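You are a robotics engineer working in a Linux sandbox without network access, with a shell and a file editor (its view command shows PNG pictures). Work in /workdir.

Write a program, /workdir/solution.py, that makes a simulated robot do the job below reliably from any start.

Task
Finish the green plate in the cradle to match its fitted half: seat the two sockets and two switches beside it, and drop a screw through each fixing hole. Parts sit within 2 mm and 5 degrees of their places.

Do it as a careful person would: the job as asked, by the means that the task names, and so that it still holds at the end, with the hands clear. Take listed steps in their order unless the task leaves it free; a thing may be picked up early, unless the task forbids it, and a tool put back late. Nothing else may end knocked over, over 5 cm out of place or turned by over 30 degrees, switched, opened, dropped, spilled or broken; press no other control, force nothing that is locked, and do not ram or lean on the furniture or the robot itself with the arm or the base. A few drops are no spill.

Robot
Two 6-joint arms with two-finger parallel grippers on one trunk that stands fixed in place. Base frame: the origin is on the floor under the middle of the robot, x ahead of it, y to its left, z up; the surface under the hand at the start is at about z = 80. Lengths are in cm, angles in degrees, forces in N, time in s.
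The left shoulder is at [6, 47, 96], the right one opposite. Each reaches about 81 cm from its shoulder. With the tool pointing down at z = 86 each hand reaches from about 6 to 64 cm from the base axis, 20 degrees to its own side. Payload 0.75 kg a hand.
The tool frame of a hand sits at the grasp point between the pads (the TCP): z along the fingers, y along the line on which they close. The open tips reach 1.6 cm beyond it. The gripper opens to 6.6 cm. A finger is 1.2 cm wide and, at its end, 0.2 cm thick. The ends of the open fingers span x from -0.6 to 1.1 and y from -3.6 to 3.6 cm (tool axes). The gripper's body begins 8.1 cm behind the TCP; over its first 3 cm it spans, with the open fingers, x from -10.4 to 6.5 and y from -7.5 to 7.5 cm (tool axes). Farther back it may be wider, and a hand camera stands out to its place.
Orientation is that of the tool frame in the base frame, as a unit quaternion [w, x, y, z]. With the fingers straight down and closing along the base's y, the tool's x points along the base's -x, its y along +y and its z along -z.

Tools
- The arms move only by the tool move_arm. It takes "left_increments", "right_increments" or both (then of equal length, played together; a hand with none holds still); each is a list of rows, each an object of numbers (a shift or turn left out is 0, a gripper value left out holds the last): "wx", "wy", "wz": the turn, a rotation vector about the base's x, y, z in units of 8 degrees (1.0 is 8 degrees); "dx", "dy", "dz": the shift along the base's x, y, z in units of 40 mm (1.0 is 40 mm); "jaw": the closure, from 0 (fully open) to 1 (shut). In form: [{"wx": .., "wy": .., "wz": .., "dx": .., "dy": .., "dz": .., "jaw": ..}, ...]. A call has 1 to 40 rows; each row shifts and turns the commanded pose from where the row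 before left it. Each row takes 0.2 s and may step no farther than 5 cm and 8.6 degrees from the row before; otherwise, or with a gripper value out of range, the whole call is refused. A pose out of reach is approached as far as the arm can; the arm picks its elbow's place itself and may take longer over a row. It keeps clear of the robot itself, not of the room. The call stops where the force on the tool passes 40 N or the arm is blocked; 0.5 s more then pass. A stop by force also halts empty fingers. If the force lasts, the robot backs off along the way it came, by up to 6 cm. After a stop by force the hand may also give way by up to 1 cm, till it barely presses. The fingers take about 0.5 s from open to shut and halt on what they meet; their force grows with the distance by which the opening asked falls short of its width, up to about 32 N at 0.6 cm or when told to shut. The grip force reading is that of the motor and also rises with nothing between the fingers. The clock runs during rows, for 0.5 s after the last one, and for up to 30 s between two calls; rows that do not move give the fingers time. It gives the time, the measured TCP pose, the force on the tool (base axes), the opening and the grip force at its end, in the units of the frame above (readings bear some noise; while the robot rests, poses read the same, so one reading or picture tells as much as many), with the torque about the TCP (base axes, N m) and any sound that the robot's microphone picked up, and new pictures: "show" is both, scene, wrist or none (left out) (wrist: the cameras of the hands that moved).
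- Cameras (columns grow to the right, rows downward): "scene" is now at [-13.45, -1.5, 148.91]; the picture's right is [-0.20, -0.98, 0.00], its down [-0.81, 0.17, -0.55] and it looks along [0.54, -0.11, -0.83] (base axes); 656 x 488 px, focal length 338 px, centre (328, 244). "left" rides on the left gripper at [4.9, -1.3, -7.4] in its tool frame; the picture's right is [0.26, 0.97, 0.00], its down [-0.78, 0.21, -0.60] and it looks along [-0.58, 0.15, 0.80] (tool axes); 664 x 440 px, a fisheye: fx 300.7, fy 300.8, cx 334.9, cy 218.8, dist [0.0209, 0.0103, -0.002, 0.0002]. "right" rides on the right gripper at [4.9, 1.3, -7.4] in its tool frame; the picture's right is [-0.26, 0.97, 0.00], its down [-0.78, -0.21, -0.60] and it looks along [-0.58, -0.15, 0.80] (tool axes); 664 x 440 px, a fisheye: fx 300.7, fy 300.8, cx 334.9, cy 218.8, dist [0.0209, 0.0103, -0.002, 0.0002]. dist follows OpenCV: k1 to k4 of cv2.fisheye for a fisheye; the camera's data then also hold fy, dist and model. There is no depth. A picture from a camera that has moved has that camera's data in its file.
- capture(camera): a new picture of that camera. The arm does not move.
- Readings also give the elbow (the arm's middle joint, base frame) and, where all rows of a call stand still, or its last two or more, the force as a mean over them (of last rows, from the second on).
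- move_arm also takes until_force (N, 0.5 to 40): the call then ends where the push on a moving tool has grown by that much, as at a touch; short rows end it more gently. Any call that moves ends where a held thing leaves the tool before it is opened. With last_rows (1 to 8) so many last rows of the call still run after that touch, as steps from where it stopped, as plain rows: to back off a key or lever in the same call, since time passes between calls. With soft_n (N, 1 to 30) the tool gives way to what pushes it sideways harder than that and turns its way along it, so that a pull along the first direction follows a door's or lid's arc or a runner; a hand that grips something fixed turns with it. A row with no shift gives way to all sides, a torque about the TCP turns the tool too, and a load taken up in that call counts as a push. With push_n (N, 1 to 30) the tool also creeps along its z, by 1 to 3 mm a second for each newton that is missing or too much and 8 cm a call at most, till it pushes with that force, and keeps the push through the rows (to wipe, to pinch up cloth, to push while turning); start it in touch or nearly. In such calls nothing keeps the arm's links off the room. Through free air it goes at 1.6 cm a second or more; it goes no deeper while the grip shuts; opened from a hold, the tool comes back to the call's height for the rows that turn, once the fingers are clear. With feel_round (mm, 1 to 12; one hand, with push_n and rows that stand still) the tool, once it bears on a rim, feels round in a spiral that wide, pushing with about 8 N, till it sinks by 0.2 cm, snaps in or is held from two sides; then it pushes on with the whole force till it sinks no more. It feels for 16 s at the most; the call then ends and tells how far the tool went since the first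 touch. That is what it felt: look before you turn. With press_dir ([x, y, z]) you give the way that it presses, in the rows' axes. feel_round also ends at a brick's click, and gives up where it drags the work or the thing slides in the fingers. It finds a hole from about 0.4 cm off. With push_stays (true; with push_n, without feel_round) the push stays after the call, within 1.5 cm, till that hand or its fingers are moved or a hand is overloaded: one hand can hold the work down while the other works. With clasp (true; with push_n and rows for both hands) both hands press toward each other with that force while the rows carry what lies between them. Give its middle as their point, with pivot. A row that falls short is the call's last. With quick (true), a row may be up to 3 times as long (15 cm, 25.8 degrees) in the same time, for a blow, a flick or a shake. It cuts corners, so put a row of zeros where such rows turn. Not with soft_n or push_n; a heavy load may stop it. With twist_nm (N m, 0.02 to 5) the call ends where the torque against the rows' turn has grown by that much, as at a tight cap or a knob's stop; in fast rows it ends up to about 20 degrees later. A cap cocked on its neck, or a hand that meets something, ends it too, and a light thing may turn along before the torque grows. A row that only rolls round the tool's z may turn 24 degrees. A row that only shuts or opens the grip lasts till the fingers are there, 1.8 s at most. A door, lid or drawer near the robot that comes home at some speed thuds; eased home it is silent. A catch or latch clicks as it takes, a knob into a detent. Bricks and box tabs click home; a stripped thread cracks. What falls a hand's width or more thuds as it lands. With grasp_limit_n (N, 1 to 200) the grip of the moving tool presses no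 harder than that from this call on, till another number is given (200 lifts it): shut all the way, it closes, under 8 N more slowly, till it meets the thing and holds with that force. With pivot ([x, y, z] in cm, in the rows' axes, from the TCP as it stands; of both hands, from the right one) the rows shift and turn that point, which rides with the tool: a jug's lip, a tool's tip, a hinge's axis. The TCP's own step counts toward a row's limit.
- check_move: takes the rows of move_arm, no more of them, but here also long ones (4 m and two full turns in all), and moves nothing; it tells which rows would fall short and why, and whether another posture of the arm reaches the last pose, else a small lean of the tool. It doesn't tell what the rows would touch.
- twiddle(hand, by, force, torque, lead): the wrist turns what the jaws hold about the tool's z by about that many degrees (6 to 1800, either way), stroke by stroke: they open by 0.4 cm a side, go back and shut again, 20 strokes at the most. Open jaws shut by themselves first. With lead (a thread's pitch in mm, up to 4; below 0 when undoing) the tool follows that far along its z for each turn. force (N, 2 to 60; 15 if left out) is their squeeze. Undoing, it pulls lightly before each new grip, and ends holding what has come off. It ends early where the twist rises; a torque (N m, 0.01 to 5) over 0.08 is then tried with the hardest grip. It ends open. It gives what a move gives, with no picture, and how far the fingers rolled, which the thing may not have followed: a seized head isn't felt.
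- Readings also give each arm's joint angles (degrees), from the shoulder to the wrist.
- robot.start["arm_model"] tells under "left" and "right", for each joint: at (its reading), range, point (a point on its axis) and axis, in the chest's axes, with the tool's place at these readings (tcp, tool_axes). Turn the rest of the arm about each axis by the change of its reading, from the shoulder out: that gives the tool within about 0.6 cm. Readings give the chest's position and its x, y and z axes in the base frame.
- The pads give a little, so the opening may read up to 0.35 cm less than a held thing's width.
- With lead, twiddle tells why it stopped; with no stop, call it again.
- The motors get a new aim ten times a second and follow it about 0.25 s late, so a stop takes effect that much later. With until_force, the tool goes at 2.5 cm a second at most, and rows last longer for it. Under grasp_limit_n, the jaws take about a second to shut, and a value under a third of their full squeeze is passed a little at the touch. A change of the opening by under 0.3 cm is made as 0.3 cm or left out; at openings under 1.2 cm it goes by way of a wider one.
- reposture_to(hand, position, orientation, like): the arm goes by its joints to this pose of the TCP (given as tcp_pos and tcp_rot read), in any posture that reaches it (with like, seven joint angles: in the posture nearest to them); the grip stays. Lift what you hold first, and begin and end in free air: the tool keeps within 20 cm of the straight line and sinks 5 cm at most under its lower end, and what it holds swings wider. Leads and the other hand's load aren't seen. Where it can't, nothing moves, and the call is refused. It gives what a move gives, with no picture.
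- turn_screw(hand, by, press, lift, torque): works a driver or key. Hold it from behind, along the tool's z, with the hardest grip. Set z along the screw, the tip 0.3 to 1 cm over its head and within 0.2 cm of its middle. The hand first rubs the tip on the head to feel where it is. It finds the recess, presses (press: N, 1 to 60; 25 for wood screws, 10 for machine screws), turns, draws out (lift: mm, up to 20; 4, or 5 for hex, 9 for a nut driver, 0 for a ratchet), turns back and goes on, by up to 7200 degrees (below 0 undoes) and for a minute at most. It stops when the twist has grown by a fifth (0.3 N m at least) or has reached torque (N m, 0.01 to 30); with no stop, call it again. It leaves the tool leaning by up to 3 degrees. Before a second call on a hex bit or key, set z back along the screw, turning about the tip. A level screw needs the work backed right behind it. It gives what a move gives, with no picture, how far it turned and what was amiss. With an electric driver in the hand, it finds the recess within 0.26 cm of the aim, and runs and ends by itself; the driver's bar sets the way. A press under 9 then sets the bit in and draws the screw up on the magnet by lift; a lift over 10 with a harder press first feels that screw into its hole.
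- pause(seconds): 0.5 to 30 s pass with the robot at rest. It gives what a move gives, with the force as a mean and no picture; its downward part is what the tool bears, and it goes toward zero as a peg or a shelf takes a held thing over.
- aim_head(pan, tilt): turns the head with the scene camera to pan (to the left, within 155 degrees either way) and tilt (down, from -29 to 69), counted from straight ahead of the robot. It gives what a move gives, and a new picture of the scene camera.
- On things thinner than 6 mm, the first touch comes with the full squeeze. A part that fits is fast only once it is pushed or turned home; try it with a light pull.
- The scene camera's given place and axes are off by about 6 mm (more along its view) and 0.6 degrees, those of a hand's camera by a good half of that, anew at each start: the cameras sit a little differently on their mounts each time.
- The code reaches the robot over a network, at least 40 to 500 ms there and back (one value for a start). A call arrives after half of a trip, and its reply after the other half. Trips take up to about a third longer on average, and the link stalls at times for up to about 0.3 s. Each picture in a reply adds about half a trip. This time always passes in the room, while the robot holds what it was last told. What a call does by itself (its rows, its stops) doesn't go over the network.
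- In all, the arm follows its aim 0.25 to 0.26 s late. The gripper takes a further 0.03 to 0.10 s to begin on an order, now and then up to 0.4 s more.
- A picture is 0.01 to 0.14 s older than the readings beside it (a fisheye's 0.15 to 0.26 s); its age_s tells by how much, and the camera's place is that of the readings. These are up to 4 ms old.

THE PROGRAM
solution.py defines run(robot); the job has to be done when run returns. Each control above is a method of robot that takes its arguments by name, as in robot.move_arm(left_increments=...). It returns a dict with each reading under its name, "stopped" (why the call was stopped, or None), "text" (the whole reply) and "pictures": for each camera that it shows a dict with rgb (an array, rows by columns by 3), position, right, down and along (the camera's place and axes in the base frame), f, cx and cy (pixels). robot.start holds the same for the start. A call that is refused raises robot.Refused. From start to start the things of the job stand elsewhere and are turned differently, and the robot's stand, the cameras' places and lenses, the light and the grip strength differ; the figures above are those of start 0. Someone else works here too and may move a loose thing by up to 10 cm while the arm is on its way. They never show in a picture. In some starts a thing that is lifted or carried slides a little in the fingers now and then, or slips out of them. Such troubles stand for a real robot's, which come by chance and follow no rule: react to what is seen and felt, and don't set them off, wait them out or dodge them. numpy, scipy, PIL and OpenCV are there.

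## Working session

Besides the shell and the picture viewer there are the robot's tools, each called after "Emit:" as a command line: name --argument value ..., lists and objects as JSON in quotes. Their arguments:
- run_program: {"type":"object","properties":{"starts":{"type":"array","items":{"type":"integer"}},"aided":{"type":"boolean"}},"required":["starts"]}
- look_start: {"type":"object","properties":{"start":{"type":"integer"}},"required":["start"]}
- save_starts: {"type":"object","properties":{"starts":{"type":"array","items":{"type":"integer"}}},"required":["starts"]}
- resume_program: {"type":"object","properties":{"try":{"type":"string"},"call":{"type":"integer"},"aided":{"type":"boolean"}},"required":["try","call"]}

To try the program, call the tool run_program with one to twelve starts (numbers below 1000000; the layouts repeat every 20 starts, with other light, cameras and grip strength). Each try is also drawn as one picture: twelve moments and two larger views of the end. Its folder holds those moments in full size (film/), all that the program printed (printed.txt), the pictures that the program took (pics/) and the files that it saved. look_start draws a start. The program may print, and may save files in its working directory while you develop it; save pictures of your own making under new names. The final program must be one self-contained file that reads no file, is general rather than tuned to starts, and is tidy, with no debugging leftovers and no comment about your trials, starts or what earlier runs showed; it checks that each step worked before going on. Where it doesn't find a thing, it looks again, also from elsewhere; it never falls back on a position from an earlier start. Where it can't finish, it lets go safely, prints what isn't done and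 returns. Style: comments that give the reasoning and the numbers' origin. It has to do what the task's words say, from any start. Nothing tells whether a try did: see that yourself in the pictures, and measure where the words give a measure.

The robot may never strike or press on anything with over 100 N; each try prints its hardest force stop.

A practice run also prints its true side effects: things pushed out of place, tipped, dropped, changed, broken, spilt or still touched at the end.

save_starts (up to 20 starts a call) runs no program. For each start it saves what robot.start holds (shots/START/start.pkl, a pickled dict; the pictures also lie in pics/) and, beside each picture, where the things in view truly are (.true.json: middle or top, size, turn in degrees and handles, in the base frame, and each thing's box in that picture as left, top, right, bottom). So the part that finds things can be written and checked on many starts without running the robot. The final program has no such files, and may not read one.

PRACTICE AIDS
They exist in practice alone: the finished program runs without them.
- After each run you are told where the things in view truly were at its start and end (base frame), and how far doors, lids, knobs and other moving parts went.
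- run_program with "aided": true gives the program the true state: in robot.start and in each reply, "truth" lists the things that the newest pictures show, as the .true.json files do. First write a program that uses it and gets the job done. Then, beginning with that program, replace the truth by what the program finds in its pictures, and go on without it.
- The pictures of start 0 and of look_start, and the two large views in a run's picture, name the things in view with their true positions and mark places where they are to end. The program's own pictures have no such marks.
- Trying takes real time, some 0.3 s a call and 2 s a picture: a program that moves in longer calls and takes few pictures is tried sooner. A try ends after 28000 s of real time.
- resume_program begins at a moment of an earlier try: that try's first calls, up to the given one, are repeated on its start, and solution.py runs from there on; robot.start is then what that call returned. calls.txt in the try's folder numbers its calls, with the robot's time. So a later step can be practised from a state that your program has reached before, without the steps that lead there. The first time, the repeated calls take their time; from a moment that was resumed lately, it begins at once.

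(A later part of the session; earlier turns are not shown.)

```bash
cd /workdir && cat src/a_head.py src/b_geom.py src/c_cloth.py
```

```text
import copy
import itertools
from functools import cached_property

import cv2
import numpy as np
from scipy.spatial.transform import Rotation

# Lengths are in cm. A pose is a 4 x 4 matrix. "World" is the base frame as the
# cameras see it; the arms' readings lie up to 1 cm and 6 degrees off it.
TABLE = 80.0
X, Y, Z = np.eye(3)


# ---------------------------------------------------------------- geometry

def unit(v):
    return v / np.linalg.norm(v, axis=-1, keepdims=True)


def turn(axis, degrees):
    return cv2.Rodrigues(np.radians(degrees) * unit(np.array(axis, float)))[0]


def rotvec(R):
    return Rotation.from_matrix(R).as_rotvec()


def angle(a, b):
    """Degrees between two directions."""
    return np.degrees(np.arccos(np.clip(unit(a) @ unit(b), -1, 1)))


def pose(R=None, p=(0, 0, 0)):
    T = np.eye(4)
    if R is not None:
        T[:3, :3] = R
    T[:3, 3] = p
    return T


def inv(T):
    return pose(T[:3, :3].T, -T[:3, :3].T @ T[:3, 3])


def apply(T, points):
    return np.asarray(points) @ T[:3, :3].T + T[:3, 3]


def shifted(T, by):
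    return pose(T[:3, :3], T[:3, 3] + by)


def nudged(T, d):
    """T shifted by d[:3] and turned about its own origin by the rotation vector d[3:]."""
    return pose(cv2.Rodrigues(np.array(d[3:6], float))[0] @ T[:3, :3], T[:3, 3] + d[:3])


def between(A, B):
    """The six numbers d with nudged(A, d) = B."""
    return np.r_[B[:3, 3] - A[:3, 3], rotvec(B[:3, :3] @ A[:3, :3].T)]


def yaw_of(T):
    return np.degrees(np.arctan2(T[1, 0], T[0, 0]))


def circle(radius, count=12):
    return np.array([turn(Z, 360 * k / count) @ X * radius for k in range(count)])


def motion_matrix(arms):
    """How points at these arms from a pose's origin move with nudged(): n x 3 x 6."""
    J = np.zeros((len(arms), 3, 6))
    J[:, :, :3] = np.eye(3)
    for k, axis in enumerate(np.eye(3)):
        J[:, :, 3 + k] = np.cross(axis, arms)
    return J


# ---------------------------------------------------------------- pictures

def blur(image, sigma):
    return cv2.GaussianBlur(image, (0, 0), sigma)


def ramp(x, zero, one):
    return np.clip((x - zero) / (one - zero), 0, 1)


def disc(radius):
    return cv2.getStructuringElement(cv2.MORPH_ELLIPSE, (2 * radius + 1,) * 2)


def grown(mask, radius):
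    return cv2.dilate(mask.astype(np.uint8), disc(radius)) > 0


def sample(image, uv):
    """The image's values at the pixels uv (n x 2 or n x m x 2), 0 outside it."""
    uv = np.asarray(uv, np.float32)
    if uv.ndim == 2:
        return sample(image, uv[None])[0]
    return cv2.remap(image, uv, None, cv2.INTER_LINEAR, borderValue=0)


def peaks(scores, least, apart):
    """Row and column of the highest places of a map, best first, at least so far apart."""
    scores, found = np.array(scores, np.float32), []
    while scores.max() > least:
        v, u = np.unravel_index(np.argmax(scores), scores.shape)
        found.append((v, u))
        cv2.circle(scores, (int(u), int(v)), apart, float(least) - 1, -1)
    return found


class Lens:
    """Pixels to directions in the camera's frame and back, pinhole or OpenCV fisheye."""

    def __init__(self, picture):
        self.f = np.array([picture["f"], picture.get("fy", picture["f"])])
        self.centre = np.array([picture["cx"], picture["cy"]])
        self.theta = np.linspace(0, 1.5, 3000)
        if picture.get("model") == "fisheye":
            self.radius = self.theta * np.polyval([*picture["dist"][::-1], 1], self.theta ** 2)
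        else:
            self.radius = np.tan(self.theta)
        rows, columns = picture["rgb"].shape[:2]
        self.pixels = np.dstack(np.meshgrid(np.arange(columns), np.arange(rows))).astype(float)
        self.all_rays = self.rays(self.pixels)

    def rays(self, uv):
        xy = (np.asarray(uv, float) - self.centre) / self.f
        r = np.hypot(xy[..., 0], xy[..., 1]) + 1e-12
        theta = np.interp(r, self.radius, self.theta)
        return np.concatenate([xy * (np.sin(theta) / r)[..., None], np.cos(theta)[..., None]], -1)

    def project(self, points):
        r = np.hypot(points[..., 0], points[..., 1]) + 1e-12
        radius = np.interp(np.arctan2(r, points[..., 2]), self.theta, self.radius)
        return points[..., :2] * (radius / r)[..., None] * self.f + self.centre


class View:
    """A picture and the pose T of its camera in the world."""

    def __init__(self, picture, lens):
        self.lens = lens
        self.rgb = np.asarray(picture["rgb"], np.float32)
        axes = np.array([picture["right"], picture["down"], picture["along"]], float).T
        self.read = pose(Rotation.from_matrix(axes).as_matrix(), picture["position"])
        self.T = self.read.copy()
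        self.free = np.ones(self.rgb.shape[:2], np.float32)       # 0 where the hand hides the scene

    @property
    def high(self):
        return np.maximum.reduce(cv2.split(self.rgb))

    @property
    def low(self):
        return np.minimum.reduce(cv2.split(self.rgb))

    @property
    def green(self):
        r, g, b = cv2.split(self.rgb)
        return g - np.maximum(r, b)

    @cached_property
    def leafy(self):
        """The pixels with the plate's hue, which glare leaves when it takes the colour's strength.
        Its blue is as far under its green as its red is; the teal stripes' only a third as far."""
        r, g, b = cv2.split(self.rgb)
        return (self.green > 0.05 * g + 3) & (g - b > 0.6 * (g - r))

    @cached_property
    def white(self):
        """How like the parts' faces each pixel is, 0 to 1: nearly colourless and bright beside the
        cloth round it. That has a saturation of about 0.6, and half of that under glare."""
        def of_cloth(image, usual):
            return (blur(image * self.magenta, 20) + 0.01 * usual) / (blur(np.float32(self.magenta), 20) + 0.01)
        saturation = 1 - self.low / (self.high + 1)
        relative = saturation / np.minimum(of_cloth(saturation, 0.6), 0.56)
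        return ramp(relative, 0.62, 0.32) * ramp(self.low / of_cloth(self.high, self.level), 0.65, 0.98)

    @property
    def pale(self):
        """The same for a part in any light and from any side: colourless, but not black like
        the arms, nor greenish like the teal stripes under glare."""
        greener = (self.rgb[..., 1] - self.rgb[..., 0]) / (self.high + 1)
        return ramp(self.low / (self.high + 1), 0.62, 0.8) * ramp(self.high / self.level, 0.25, 0.4) * ramp(greener, 0.16, 0.08)

    @cached_property
    def pits(self):
        """Dark spots up to 25 pixels across: the share of the light that they lack."""
        low = blur(self.low, 1.0)
        around = cv2.morphologyEx(low, cv2.MORPH_CLOSE, disc(12))
        return (around - low) / (around + 20)

    @cached_property
    def steel(self):
        """How like a screw each pixel is, 0 to 1. Steel's weakest colour is over 0.85 of its
        strongest, the cloth's under 0.7, but for teal under glare and the grey seam where it meets magenta."""
        r, g, b = cv2.split(blur(self.rgb, 0.6))
        high, low = np.maximum.reduce([r, g, b]) + 3, np.minimum.reduce([r, g, b])
        redder = (r - g) / high
        seam = np.minimum(-cv2.erode(redder, disc(2)), cv2.dilate(redder, disc(2)))
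        return ramp(low / high, 0.66, 0.84) * ramp(seam, 0.2, 0.08) * ramp(redder, -0.15, -0.05)

    @cached_property
    def gleam(self):
        """How like a lying screw's lit back each pixel is, 0 to 1: a pale line up to 10 pixels wide
        whose weakest colour outshines that of its ground. A thin teal stripe is greener."""
        r, g, b = cv2.split(blur(self.rgb, 0.6))
        high, low = np.maximum.reduce([r, g, b]) + 3, np.minimum.reduce([r, g, b])
        ridge = cv2.morphologyEx(low, cv2.MORPH_TOPHAT, disc(5)) / (low + 20)
        return ramp(ridge, 0.05, 0.22) * ramp(low / high, 0.52, 0.7) * ramp((g - r) / high, 0.15, 0.05)

    @cached_property
    def magenta(self):
        """The pixels with the cloth's ground colour."""
        r, g, b = cv2.split(blur(self.rgb, 0.7))
        total = r + g + b + 20
        return (r - g > 0.06 * total) & (b - g > 0.025 * total) & (r > 40)

    @cached_property
    def level(self):
        """The cloth's brightness, as the measure of the exposure."""
        return np.median(self.high[self.magenta]) if self.magenta.any() else 200.0

    @property
    def eye(self):
        return self.T[:3, 3]

    def project(self, points):
        return self.lens.project(apply(inv(self.T), points))

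    def rays(self, uv):
        return self.lens.rays(uv) @ self.T[:3, :3].T

    def meet(self, rays, z):
        """Where world rays from the camera meet the level z; far off if they miss it."""
        return self.eye + rays * ((z - self.eye[2]) / np.minimum(rays[..., 2:], -1e-3))

    def on_level(self, uv, z):
        return self.meet(self.rays(uv), z)

    def ground(self, step=1):
        """The table point behind every step-th pixel."""
        return self.meet(self.lens.all_rays[::step, ::step] @ self.T[:3, :3].T, TABLE)

    def gain(self, points):
        """Pixels moved per cm that each point moves in the world: n x 2 x 3."""
        uv = self.project(points)
        return np.stack([(self.project(points + 0.01 * a) - uv) / 0.01 for a in np.eye(3)], -1)


# ---------------------------------------------------------------- the cloth as a map

def cloth_pattern(view):
    """A picture's stripe pattern and where it shows cloth.

    The pattern is a ratio of colours, so shadows and exposure drop out; all stripes come
    out higher than the magenta ground. Cloth is what is coloured, not dark like the
    fingers, not green like the plate, and near some magenta.
    """
    r, g, b = cv2.split(blur(view.rgb, 0.7))
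    total = r + g + b + 20
    high, low = np.maximum.reduce([r, g, b]), np.minimum.reduce([r, g, b])
    other = (high < 0.33 * view.level) | (high - low < 0.15 * high) | (g - np.maximum(r, b) > 0.13 * total)
    other = cv2.morphologyEx(other.astype(np.uint8), cv2.MORPH_OPEN, disc(2))
    near = cv2.distanceTransform((~view.magenta).astype(np.uint8), cv2.DIST_L2, 3) < 14
    return (0.7 * g - r) / total, (near & ~grown(other, 4)).astype(np.float32)


def search_blocks(a, a_ok, b, b_ok, size, reach):
    """Where blocks of a lie in b, by correlation: their centres and their shifts."""
    def detail(image, ok):
        return (image - blur(image * ok, 8) / (blur(ok, 8) + 1e-3)) * ok
    a, b = detail(a, a_ok), np.pad(detail(b, b_ok), reach)
    centres, shifts = [], []
    for v in range(0, a.shape[0] - size + 1, size // 2):
        for u in range(0, a.shape[1] - size + 1, size // 2):
            block = np.s_[v:v + size, u:u + size]
            if a_ok[block].mean() < 0.6 or b_ok[block].mean() < 0.4 or a[block].std() < 0.012:
                continue
            score = cv2.matchTemplate(b[v:v + size + 2 * reach, u:u + size + 2 * reach],
                                      a[block], cv2.TM_CCOEFF_NORMED)
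            _, best, _, at = cv2.minMaxLoc(score)
            if best > 0.6:
                centres.append((u + size / 2, v + size / 2))
                shifts.append(np.subtract(at, reach))
    return np.reshape(centres, (-1, 2)).astype(float), np.reshape(shifts, (-1, 2)).astype(float)


def flow_blocks(a, b, ok, size, sigma):
    """The same for shifts of about a pixel, from the gradients. Each block has its own
    gain and offset, and comes with a 2 x 2 weight, as a stripe tells little along itself."""
    cover = blur(ok, sigma)
    a, b = blur(a * ok, sigma) / (cover + 1e-4), blur(b * ok, sigma) / (cover + 1e-4)
    rows, columns = a.shape[0] // size, a.shape[1] // size

    def blocks(image):
        image = image[:rows * size, :columns * size].reshape(rows, size, columns, size)
        return image.transpose(0, 2, 1, 3).reshape(rows * columns, -1)
    w = blocks((cover > 0.9).astype(np.float32))
    keep = w.mean(1) > 0.4
    w = w[keep]
    count = w.sum(1)
    layers = [a, b, cv2.Scharr(b, -1, 1, 0) / 32, cv2.Scharr(b, -1, 0, 1) / 32]
    layers = np.stack([blocks(layer)[keep] for layer in layers], 1)
    layers = (layers - (layers * w[:, None]).sum(2, keepdims=True) / count[:, None, None]) * w[:, None]
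    M = (layers @ layers.transpose(0, 2, 1)).astype(float) / count[:, None, None]
    x = np.linalg.solve(M[:, 1:, 1:] + 1e-7 * np.eye(3), M[:, 1:, :1])[..., 0]
    left = M[:, 0, 0] - (x * M[:, 1:, 0]).sum(1)
    good = (x[:, 0] > 0.25) & (x[:, 0] < 4) & (left < 0.2 * M[:, 0, 0]) & (M[:, 0, 0] > 0.012 ** 2)
    x, M, left = x[good], M[good], left[good]
    weight = M[:, 2:, 2:] * (x[:, 0] ** 2 / (left + 0.01 * M[:, 0, 0]))[:, None, None] * 4
    v, u = np.divmod(np.flatnonzero(keep)[good], columns)
    return np.c_[u, v] * size + (size - 1) / 2, x[:, 1:] / x[:, :1], weight


def softened(errors, weights, scale):
    """Weights lowered for matches that lie far off (Cauchy), and the matches' misfits."""
    misfit = np.einsum("ni,nij,nj->n", errors, weights, errors)
    return weights / (1 + misfit / scale ** 2)[:, None, None], misfit


def resect(view, uv, points, weights, guess, scales):
    """Moves the view's camera till the world points fall on their pixels. The guess
    holds it loosely (1 cm, 3 degrees) where the points leave it free."""
    prior = np.diag([1, 1, 1, 400, 400, 400.0])
    for scale in scales:
        errors = uv - view.project(points)
        J = -view.gain(points) @ motion_matrix(points - view.eye)
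        W, misfit = softened(errors, weights, scale)
        JW = J.transpose(0, 2, 1) @ W
        H = (JW @ J).sum(0) + prior
        pull = (JW @ errors[..., None]).sum(0)[:, 0] + prior @ between(view.T, guess)
        view.T = nudged(view.T, np.linalg.solve(H, pull))
    return misfit


class Cloth:
    """A map of the tablecloth, made anew in each run from the hands' own pictures.

    Matching a picture with it gives the camera's true pose, which the readings do not.
    """
    CELL = 0.06                      # about a pixel of the survey pictures
    CORNER = np.array([10.0, -85.0])  # covers all that the two hands reach
    SHAPE = (2400, 1150)

    def __init__(self, views=()):
        self.middles = []                    # the table points that its pictures were aimed at
        self.sum = np.zeros(self.SHAPE, np.float32)
        self.weight = np.zeros(self.SHAPE, np.float32)
        for view in views:
            self.add(view)

    def add(self, view):
        """Blends a picture in; near, steep views count most, and the rims fade out."""
        self.middles.append(view.on_level([view.lens.centre * (1, 0.5)], TABLE)[0])
        reach = 1.5 * (view.eye[2] - TABLE)
        low = np.maximum((view.eye[:2] - reach - self.CORNER) / self.CELL, 0).astype(int)
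        high = np.minimum((view.eye[:2] + reach - self.CORNER) / self.CELL, self.SHAPE[::-1]).astype(int)
        xy = np.dstack(np.meshgrid(*map(np.arange, low, high))) * self.CELL + self.CORNER
        points = np.dstack([xy, np.full(xy.shape[:2], TABLE)])
        uv = view.project(points)
        inside = np.pad(view.is_cloth[1:-1, 1:-1].astype(np.uint8), 1)
        fade = np.minimum(cv2.distanceTransform(inside, cv2.DIST_L2, 3) / 15, 1) ** 2
        distance = np.linalg.norm(points - view.eye, axis=-1)
        height = view.eye[2] - TABLE
        weight = sample(fade, uv) * (20 * height / distance ** 2) ** 4
        weight *= np.clip((1.8 - distance / height) / 0.2, 0, 1)
        window = np.s_[low[1]:high[1], low[0]:high[0]]
        self.sum[window] += weight * sample(view.pattern, uv)
        self.weight[window] += weight

    def inland(self, points):
        """How far inside the magenta part of the map these points lie; below 0 outside it."""
        magenta = cv2.erode(np.uint8(self.sum < -0.3 * self.weight), disc(2))
        hull = cv2.convexHull(cv2.findNonZero(magenta))
        return [self.CELL * cv2.pointPolygonTest(hull, tuple((p[:2] - self.CORNER) / self.CELL), True) for p in points]

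    def expected(self, view, step):
        """The map as this view should see it, and where that is known."""
        ground = view.ground(step)
        at = (ground[..., :2] - self.CORNER) / self.CELL
        weight = sample(self.weight, at)
        steep = np.linalg.norm(ground - view.eye, axis=-1) < 3.5 * (view.eye[2] - TABLE)
        return sample(self.sum, at) / (weight + 1e-9), ((weight > 1e-3) & steep).astype(np.float32)

    def locate(self, view, reach, needed):
        """Corrects view.T, which may be `reach` pixels off. Tells whether that is sure."""
        guess = view.T
        half, half_ok = blur(view.pattern, 0.8)[::2, ::2], view.is_cloth[::2, ::2]
        for pixels in ([reach // 2] if reach > 12 else []) + [6]:
            at, shift = search_blocks(half, half_ok, *self.expected(view, 2), 32, pixels)
            if len(at) < 6:
                view.T = guess
                return False
            uv, points = 2 * at, view.on_level(2 * (at + shift), TABLE)
            agree = self.consensus(view, uv, points)
            resect(view, uv[agree], points[agree], np.tile(np.eye(2) / 9, (agree.sum(), 1, 1)), guess, (9, 2, 1))
        for step, size, sigma in ((2, 16, 1.5), (2, 16, 0.8), (1, 28, 1.3)):
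            seen, known = self.expected(view, step)
            a, ok = (half, half_ok) if step == 2 else (view.pattern, view.is_cloth)
            at, shift, weights = flow_blocks(a, seen, ok * known, size, sigma)
            if len(at) < 10:
                view.T = guess
                return False
            points = view.on_level(step * (at + shift), TABLE)
            misfit = resect(view, step * at, points, weights / step ** 2, guess, (4, 2, 1.5))
        view.blocks, view.share = int((misfit < 4).sum()), (misfit < 4).mean()  #DEV
        if (misfit < 4).sum() < max(10, needed * len(misfit)):
            view.T = guess
            return False
        return True

    @staticmethod
    def consensus(view, uv, points):
        """The largest set of matches that one small move of the camera explains (RANSAC)."""
        errors = uv - view.project(points)
        J = -view.gain(points) @ motion_matrix(points - view.eye)
        picks = np.random.default_rng(0).integers(len(uv), size=(400, 3))
        A, e = J[picks].reshape(-1, 6, 6), errors[picks].reshape(-1, 6, 1)
        At = A.transpose(0, 2, 1)
        moves = np.linalg.solve(At @ A + 4 * np.diag([1, 1, 1, 400, 400, 400]), At @ e)[..., 0]
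        off = np.linalg.norm(np.einsum("nij,mj->mni", J, moves) - errors, axis=-1)
        return off[np.argmin(np.minimum(off, 6).sum(1))] < 6


def adjust(views):
    """Fits the pictures to each other (bundle adjustment), which takes out
    the drift and slant that adding them one by one leaves."""
    for sigma in (1.5, 0.8):
        pairs = []
        for i, a in enumerate(views):
            ground = a.ground(2)
            half = blur(a.pattern, 0.8)[::2, ::2]
            for j, b in enumerate(views):
                if i == j or np.linalg.norm(a.eye - b.eye) > 32:
                    continue
                uv = b.project(ground)
                ok = a.is_cloth[::2, ::2] * (sample(b.is_cloth, uv) > 0.99)
                for view in (a, b):
                    ok = ok * (np.linalg.norm(ground - view.eye, axis=-1) < 2 * (view.eye[2] - TABLE))
                at, shift, weights = flow_blocks(half, sample(blur(b.pattern, 0.8), uv), ok, 16, sigma)
                if len(at) > 5:
                    pairs.append((i, j, 2 * at, b.project(a.on_level(2 * (at + shift), TABLE)), weights / 4))
        for scale in (4, 2, 1.5, 1.5):
            H, pull = np.zeros((6 * len(views),) * 2), np.zeros(6 * len(views))
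            for i, view in enumerate(views):
                own = np.arange(6 * i, 6 * i + 6)
                H[own, own] = [1, 1, 1, 100, 100, 100]
                pull[own] = H[own, own] * between(view.T, view.read)
            for i, j, uv, uv_other, weights in pairs:
                a, b = views[i], views[j]
                points = b.on_level(uv_other, TABLE)
                errors, gain, ray = uv - a.project(points), a.gain(points), points - b.eye
                slide = np.eye(3) - (ray / ray[:, 2:])[:, :, None] * Z
                J = np.concatenate([-gain @ motion_matrix(points - a.eye),
                                    gain @ slide @ motion_matrix(ray)], 2)
                JW = J.transpose(0, 2, 1) @ softened(errors, weights, scale)[0]
                both = np.r_[6 * i:6 * i + 6, 6 * j:6 * j + 6]
                H[np.ix_(both, both)] += (JW @ J).sum(0)
                pull[both] += (JW @ errors[..., None]).sum(0)[:, 0]
            for view, move in zip(views, np.linalg.solve(H, pull).reshape(-1, 6)):
                view.T = nudged(view.T, move)
```

```bash
cd /workdir && cat src/d_edges.py src/e_models.py src/g_chain.py
```

```text
# ---------------------------------------------------------------- fitting outlines
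# An outline is an array n x 3 x 3: for each of n points its place, its tangent and
# the direction in which the picture gets darker across it.

def segment(a, b, darker, spacing, trim=0.0):
    a, b = np.array(a, float), np.array(b, float)
    length, along = np.linalg.norm(b - a), unit(b - a)
    steps = np.linspace(trim, length - trim, max(2, int(length / spacing)))
    return np.array([[a + s * along, along, darker] for s in steps])


def rectangle(centre, length, width, spacing, trim, sign=1):
    """A level rectangle, bright inside (sign 1) or dark inside (sign -1)."""
    x, y = X * length / 2, Y * width / 2
    return np.concatenate([segment(centre + u - v, centre + u + v, sign * unit(u), spacing, trim)
                           for u, v in ((x, y), (-x, y), (y, x), (-y, x))])


def hole(centre, diameter, count=12):
    return np.array([[centre + out * diameter / 2, np.cross(Z, out), -out] for out in circle(1, count)])


def placed(T, outline):
    outline = outline @ T[:3, :3].T
    outline[:, 0] += T[:3, 3]
    return outline


def find_edges(view, image, outline, reach, contrast, free=None):
    """Seeks each point's edge within `reach` pixels across it.

    Gives the edge's pixel, the direction of the search, whether the point could be seen
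    (`free` marks such pixels) and whether an edge was there.
    """
    points = outline[:, 0]
    uv = view.project(points)
    along = unit(view.project(points + 0.01 * outline[:, 1]) - uv + 1e-12)
    across = np.c_[-along[:, 1], along[:, 0]]
    across *= np.sign(((view.project(points + 0.01 * outline[:, 2]) - uv) * across).sum(1))[:, None]
    steps = np.arange(-reach - 1, reach + 1.01, 0.5)
    lines = uv[:, None] + steps[None, :, None] * across[:, None]
    profile = sample(image, lines)
    fall = (profile[:, :-4] + profile[:, 1:-3] - profile[:, 3:-1] - profile[:, 4:]) / 3
    steps = steps[2:-2]
    free = np.ones(image.shape, np.float32) if free is None else free
    clear = sample(free, lines)[:, 2:-2] > 0.99
    best = np.argmax(fall * clear * (1 - 0.3 * (steps / reach) ** 2), 1)
    k, rows = np.clip(best, 1, len(steps) - 2), np.arange(len(uv))
    a, b, c = fall[rows, k - 1], fall[rows, k], fall[rows, k + 1]
    offset = steps[k] + 0.25 * np.clip((c - a) / np.maximum(2 * b - a - c, 1e-9), -1, 1)
    seen = clear[:, len(steps) // 2]
    found = seen & (best == k) & (b > contrast) & clear[rows, k - 1] & clear[rows, k + 1]
    return uv + offset[:, None] * across, across, seen, found


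def fit_outlines(T, sightings, prior, reaches, guess=None):
    """Moves the pose T till its outlines lie on the pictures' edges.

    sightings(T) lists (view, image, outline, contrast, free). `prior` is the 6 x 6 weight
    that ties T to the guess. Gives the pose, the share of the visible points that lie
    within a pixel of an edge, and the number of those.
    """
    guess = T if guess is None else guess
    for reach in reaches:
        matches, visible = [], 0
        for view, image, outline, contrast, free in sightings(T):
            uv, across, seen, found = find_edges(view, image, placed(T, outline), reach, contrast, free)
            matches.append((view, outline[found, 0], uv[found], across[found]))
            visible += seen.sum()
        for scale in (reach / 2, reach / 4, reach / 6):
            errors, J = [], []
            for view, model, uv, across in matches:
                points = apply(T, model)
                errors.append(((uv - view.project(points)) * across).sum(1))
                J.append((across[:, None] @ view.gain(points) @ motion_matrix(points - T[:3, 3]))[:, 0])
            errors, J = np.concatenate(errors), np.concatenate(J)
            JW = J.T / (1 + (errors / max(scale, 0.5)) ** 2)
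            T = nudged(T, np.linalg.solve(JW @ J + prior, JW @ errors + prior @ between(T, guess)))
    on_edge = int((np.abs(errors) < 1).sum())
    return T, on_edge / max(visible, 1), on_edge


def stiffness(shift, degrees):
    """The prior of a pose that is known to these amounts (each one number or three)."""
    return np.diag(np.r_[np.ones(3) * shift, np.radians(np.ones(3) * degrees)] ** -2.0)


# ---------------------------------------------------------------- the things' shapes
# All sizes are measured on the things, in close pictures. The plate's frame lies in the
# middle of its top, x across it and y toward the fitted half. A part's frame lies in the
# middle of its face, x along it; seated, its axes are the plate's.

PLATE_TOP = TABLE + 2.85
PLATE_SIZE = (7.8, 30.3)
SLOTS = [("socket", -2.33), ("switch", -5.85), ("switch", -8.11), ("socket", -11.63)]
CUT_OUT = {"socket": (3.574, 3.27), "switch": (3.574, 1.275)}
PART_LENGTH = 5.6
PART_WIDTH = {"socket": 4.5, "switch": 2.2}
PART_TOP = TABLE + 2.05          # a loose part stands on its terminals
FLANGE = 0.5
FACE = PLATE_TOP + FLANGE        # of a seated part
FIXING = 2.3                     # the fixing holes lie this far from a part's middle
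SOCKET_HOLES = [(1.154, 0, 0.71), (-0.197, 0.922, 0.46), (-0.197, -0.922, 0.46),
                (-1.098, 0.84, 0.46), (-1.098, -0.84, 0.46)]     # x, y, diameter; earth first
# Boxes, as two opposite corners. The cradle is a board with a U-shaped support at each end.
CRADLE = np.array([[-4.8, -16.4, -2.85], [4.8, 16.4, 0.15]])
CRADLE_PIECES = np.array([[[-4.8, -16.4, -2.85], [4.8, 16.4, -2.2]], [[-3.9, -16.4, -2.85], [3.9, 16.4, 0]],
                          [[-4.8, -16.4, -2.85], [4.8, -12.8, 0.15]], [[-4.8, 12.8, -2.85], [4.8, 16.4, 0.15]]])
ROW = np.array([[-2.8, -13.9, 0], [2.8, 13.9, FLANGE]])          # round the seated parts
BLOCK = np.array([[-2.8, -5.6, -1.4], [2.8, 5.6, 0]])            # the wooden block with holes for screws
BLOCK_TOP = TABLE + 1.4


def finger_outline(opening, eye):
    """The fingers' sharp edges that stand against the background, in the hand frame."""
    pieces = []
    for s in (1, -1):
        def inner(d):
            return np.array([-0.49 - 0.359 * d, s * (opening / 2 + 0.102 * d), -d])

        def outer(d):
            return np.array([0.49 + 0.198 * d, s * (opening / 2 + 0.206 + 0.448 * d), -d])
        pieces.append(segment(outer(0.2), outer(2.3), -s * Y, 0.08))
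        if opening > 2 and s * eye[1] < opening / 2 - 0.5:
            pieces.append(segment(inner(0), inner(0) + 0.98 * X, -Z, 0.05, 0.12))
            pieces.append(segment(inner(0.3), inner(3.5), s * Y, 0.1))
    return np.concatenate(pieces)


def hull_mask(lens, corners):
    """The pixels that a convex body covers, given its corners in the camera's frame."""
    flat = corners[:, :2] / np.maximum(corners[:, 2:], 0.05)
    ring = cv2.convexHull(np.float32(flat))[:, 0]
    ring = unit(np.c_[ring, np.ones(len(ring))])
    rim = np.concatenate([np.linspace(a, b, 12) for a, b in zip(ring, np.roll(ring, -1, 0))])
    return cv2.fillPoly(np.zeros(lens.pixels.shape[:2], np.uint8), [np.int32(lens.project(rim).round())], 1) > 0


def finger_mask(lens, mount, opening):
    """The pixels that the fingers cover: each is a wedge on a block."""
    mask = False
    for s in (1, -1):
        wedge = [(x, y, -d) for d in (0, 7.2) for x in (-0.49 - 0.359 * d, 0.49 + 0.198 * d)
                 for y in (0.102 * d, 0.206 + 0.448 * d)]
        block = [(x, y, -d) for x in (-1.8, 1.8) for y, d in ((0.6, 7.9), (1.6, 4.5), (3.5, 5.0), (4.0, 7.9))]
        for body in (wedge, block):
            mask = mask | hull_mask(lens, apply(inv(mount), (np.array(body) + opening / 2 * Y) * [1, s, 1]))
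    return mask


def fit_mount(mount, views):
    """The camera's pose in the hand frame, from how the fingers show at several openings."""
    frames = []
    for view in views:
        frame = copy.copy(view)
        frame.T = np.eye(4)
        frames.append((frame, 60 * np.log(view.high + 20)))

    def sightings(T):
        return [(frame, image, finger_outline(frame.opening, inv(T)[:3, 3]), 12, None) for frame, image in frames]
    T, share, _ = fit_outlines(inv(mount), sightings, stiffness(0.5, 0.1), (24, 16, 8, 4, 2))
    print("mount", share, between(mount, inv(T)).round(3))  #DEV
    return inv(T) if share > 0.5 else mount


def plate_sightings(view, T, empty):
    """The plate's rim, and the cut-outs and holes of the slots that are still empty."""
    rim = rectangle(np.zeros(3), *PLATE_SIZE, 0.25, 1.0)
    found = [(view, view.green, rim, 10, view.free)]
    for kind, y in empty:
        inner = [rectangle(y * Y, *CUT_OUT[kind], 0.15, 0.2, -1)] + [hole((x, y, 0), 0.39, 8) for x in (FIXING, -FIXING)]
        found.append((view, view.rgb[..., 1], np.concatenate(inner), 10, view.free))
    return found


def part_holes(kind):
    return [(FIXING, 0, 0.32), (-FIXING, 0, 0.32)] + SOCKET_HOLES * (kind == "socket")


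def darkness(view, points):
    """How much darker than its surroundings the picture is at each point: near 1 in a hole."""
    return sample(view.pits, view.project(points))


def holes_show(view, kind, T):
    """The mean darkness where a part at T has its holes: about 0.6 if they are there, under 0.1 if 2 mm off."""
    return darkness(view, apply(T, np.multiply(part_holes(kind), (1, 1, 0)))).mean()


def part_sightings(view, T, kind):
    """A part's holes and the rim of its face. The rim is rounded, so the edge that shows
    moves round it with the line of sight; a side that faces the camera ends in a second edge."""
    eye, bevel = apply(inv(T), view.eye), 0.08
    half = np.array([PART_LENGTH, PART_WIDTH[kind], 0]) / 2
    face = [hole((x, y, 0), size) for x, y, size in part_holes(kind)]
    sides = []
    for out in (X, -X, Y, -Y):
        along = np.cross(Z, out)
        centre = out * (half - bevel) - bevel * Z
        grazed = unit(np.cross(along, eye - centre))
        top = centre + bevel * (grazed if grazed[2] > 0 else unit(out - grazed[2] * Z))
        face.append(segment(top - along * half, top + along * half, out, 0.15, 0.25))
        if grazed[2] < -0.3:
            bottom = centre - (FLANGE - 2 * bevel) * Z + bevel * grazed
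            sides.append(segment(bottom - along * half, bottom + along * half, grazed, 0.3, 0.25))
    found = [(view, view.low, np.concatenate(face), 10, view.free)]
    return found + [(view, 100 * view.low / (view.high + 10), outline, 8, view.free) for outline in sides]


def fit_part(view, kind, T, prior, reaches=(8, 4, 2, 2)):
    return fit_outlines(T, lambda T: part_sightings(view, T, kind), prior, reaches)


def fit_seated(view, kind, seat):
    """The same for a part that lies in its slot, where it has about 1 mm of play."""
    return fit_part(view, kind, seat, stiffness((0.1, 0.1, 0.001), (0.01, 0.01, 1)), (5, 3, 2))


def part_pieces(kind):
    """The boxes of a part's flange, and of its body from the terminals to the rocker."""
    flange, body = np.array([PART_LENGTH, PART_WIDTH[kind]]) / 2, np.array(CUT_OUT[kind]) / 2 - 0.1
    return np.array([[[*-flange, -FLANGE], [*flange, 0]], [[*-body, TABLE - PART_TOP], [*body, 0.35 * (kind == "switch")]]])


def grid_points(centre, half, cell, z):
    """A level grid of world points; its columns run along x and its rows along y."""
    steps = np.arange(-round(half / cell), round(half / cell) + 1) * cell
    x, y = np.meshgrid(centre[0] + steps, centre[1] + steps)
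    return np.dstack([x, y, np.full(x.shape, z)])


def within(points, centre, length, width):
    return (np.abs(points[..., :2] - centre[:2]) < (length / 2, width / 2)).all(-1)


def laid_out(views, layers, points):
    """The pictures' layers at these world points, as a mean in which near views count most."""
    total, weight = 0, 1e-9
    for view in views:
        uv = view.project(points)
        seen = (sample(view.free, uv) * (((points - view.eye) / 20) ** 2).sum(-1) ** -2)[..., None]
        total = total + seen * np.dstack([sample(np.float32(layer), uv) for layer in layers(view)])
        weight = weight + seen
    return np.float32(total / weight)


def find_shape(views, layers, stencil, size, centre, reach, z, yaws, cell, least):
    """Lays the pictures' layers out on the level z and slides and turns a stencil over them.
    Gives the matches that score at least so much of 1, best first, as (score, pose)."""
    points = grid_points(centre, reach + size, cell, z)
    image = laid_out(views, layers, points)
    best, best_yaw = -np.inf, 0
    for yaw in yaws:
        weights = np.float32(np.dstack(stencil(grid_points((0, 0), size, cell, 0) @ turn(Z, yaw))))
        scores = cv2.matchTemplate(image, weights, cv2.TM_CCORR) / weights.clip(0).sum()
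        best, best_yaw = np.maximum(best, scores), np.where(scores > best, yaw, best_yaw)
    rim = len(weights) // 2
    return [(best[v, u], pose(turn(Z, best_yaw[v, u]), points[v + rim, u + rim]))
            for v, u in peaks(best, least, int(0.6 * rim))]


def find_plate(views, centre, reach, yaws, cell, least, empty=SLOTS):
    """The green plate, told from other green things by its size and its white half.
    It scores 0.7 to 0.9, less under glare, and they score under 0.5."""
    def layers(view):
        return view.leafy, view.white * ~view.leafy

    def stencil(points):
        plate, fitted = within(points, 0 * Y, *PLATE_SIZE), within(points, 7 * Y, PART_LENGTH, 13.8)
        cut = np.any([within(points, y * Y, *CUT_OUT[kind]) for kind, y in SLOTS], 0)
        for kind, y in set(SLOTS) - set(empty):
            fitted |= within(points, y * Y, PART_LENGTH, PART_WIDTH[kind])
        around = within(points, 0 * Y, *np.add(PLATE_SIZE, 3))
        green = plate & ~fitted & ~cut
        return green - 0.5 * (around & ~green), fitted - 0.5 * (plate & ~fitted)
    found = find_shape(views, layers, stencil, 17, centre, reach, PLATE_TOP, yaws, cell, least)
    print("plate", [(round(s, 2), T[:2, 3]) for s, T in found])  #DEV
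    return found[0][1] if found else None


def find_block(views, plate):
    """The wooden block that holds screws: a brown patch of its size with cloth all round."""
    def layers(view):
        r, g, b = cv2.split(blur(view.rgb, 0.7))
        return (r > 1.1 * g) & (r < 1.9 * g) & (g > 1.1 * b), view.magenta

    def stencil(points):
        top, around = (within(points, 0 * Y, *(2 * BLOCK[1, :2] + rim)) for rim in (0, 2))
        return top - 0.5 * (around & ~top), -1.0 * top
    found = find_shape(views, layers, stencil, 7, apply(plate, -28 * Y), 14, BLOCK_TOP,
                       yaw_of(plate) + np.arange(-90, 90, 6), 0.2, 0.55)
    if not found:
        return None
    rim = rectangle(-0.04 * Z, *(2 * BLOCK[1, :2] - 0.04), 0.2, 0.5)          # its edges are rounded
    T, share, _ = fit_outlines(found[0][1], lambda T: [(view, view.rgb[..., 1], rim, 8, view.free) for view in views],
                               stiffness((1, 1, 1e-4), (1e-3, 1e-3, 5)), (8, 4, 2))
    print("block", round(found[0][0], 2), (inv(plate) @ T)[:2, 3], round(share, 2))  #DEV
    return T if share > 0.3 else found[0][1]


def box_corners(T, box):
    return apply(T, [(x, y, z) for x in box[:, 0] for y in box[:, 1] for z in box[:, 2]])


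def box_distance(points, T, box):
    local = apply(inv(T), points)
    return np.linalg.norm(local - np.clip(local, *box), axis=-1)


def hand_points(opening):
    """Points on the fingers and on the front of the gripper's body, in the hand frame."""
    fingers = [(x, s * (opening / 2 + y), -d) for s in (1, -1) for d in (0, 0.5, 1, 1.5, 2.2, 3, 4, 5)
               for x in (-0.49 - 0.359 * d, 0, 0.49 + 0.198 * d) for y in (0.102 * d, 0.206 + 0.448 * d)]
    body = [(x, y, -9.65) for x in np.linspace(-10.7, 6.3, 9) for y in np.linspace(-7.5, 7.5, 9)]
    return np.array(fingers), np.array(body)


# ---------------------------------------------------------------- the arms

def aimed(yaw, tilt=0.0):
    """The hand's axes. At 0, 0 the fingers point down and close along y, with the camera on
    the near side. A tilt turns them about that closing line; above 0 the camera rises."""
    return turn(Z, yaw) @ turn(Y, tilt) @ np.diag([-1.0, 1, -1])


def bearing(v):
    return np.degrees(np.arctan2(v[1], v[0]))


class Chain:
    """An arm's kinematics, from the joints to the hand frame: the tool's axes, with the
    origin midway between the ends of the fingertips."""
    USED = [0, 1, 3, 4, 5, 6]                     # the model's third joint is a blank
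    TIPS = pose(None, (0.27, 0, 1.55))            # the hand frame in the tool frame

    def __init__(self, start, side):
        model = start["arm_model"][side]
        chest = pose(np.array(start["chest axes"]).T, start["chest position"])
        self.rest = np.radians(np.array(model["at"])[self.USED])
        self.low, self.high = np.radians(np.array(model["range"])[self.USED]).T
        self.points = apply(chest, np.array(model["point"])[self.USED])
        self.axes = unit(np.array(model["axis"])[self.USED] @ chest[:3, :3].T)
        axes = Rotation.from_matrix(np.array(model["tool_axes"]).T).as_matrix()
        self.hand = chest @ pose(axes, model["tcp"]) @ self.TIPS
        self.shoulder = self.points[1]

    def links(self, q):
        """The hand's pose, and a point and the direction of each joint's axis."""
        T, points, axes = np.eye(4), [], []
        for point, axis, change in zip(self.points, self.axes, q - self.rest):
            points.append(T[:3, :3] @ point + T[:3, 3])
            axes.append(T[:3, :3] @ axis)
            R = cv2.Rodrigues(axis * change)[0]
            T = T @ pose(R, point - R @ point)
        return T @ self.hand, np.array(points), np.array(axes)

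    def forward(self, q):
        return self.links(q)[0]

    def jacobian(self, q):
        T, points, axes = self.links(q)
        return T, np.vstack([np.cross(axes, T[:3, 3] - points).T, axes.T])

    def loads(self, q):
        """Gravity's torque on each joint, with upper arm, forearm and hand weighing 1 each."""
        T, points, axes = self.links(q)
        load = np.zeros(6)
        for a, b, borne in ((points[1], points[2], 2), (points[2], points[4], 3), (points[4], T[:3, 3], 6)):
            load[:borne] += (np.cross((a + b) / 2 - points[:borne], -Z) * axes[:borne]).sum(1)
        return load

    def seed(self, goal):
        """The usual elbow-up posture, with the waist and the last joint turned to the goal."""
        q = np.radians([0.0, 15, 95, 0, 70, 0])
        for k in (0, 5):
            T, points, axes = self.links(q)
            a, b = (M[:3, 1] if k else M[:3, 3] - points[0] for M in (T, goal))
            q[k] = np.radians((bearing(b) - bearing(a) + 180) % 360 - 180) * np.sign(axes[k, 2])
        return np.clip(q, self.low, self.high)

    def inverse(self, goal, q):
        """The joints near q that give this hand pose, or None."""
        weight = np.array([1, 1, 1, 20, 20, 20.0])
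        for _ in range(25):
            T, J = self.jacobian(q)
            error, J = between(T, goal) * weight, J * weight[:, None]
            if np.abs(error).max() < 1e-3:
                return q
            step = np.linalg.solve(J.T @ J + 0.2 * np.eye(6), J.T @ error)
            q = np.clip(q + step * min(1, 0.4 / np.abs(step).max()), self.low, self.high)
        return None
```

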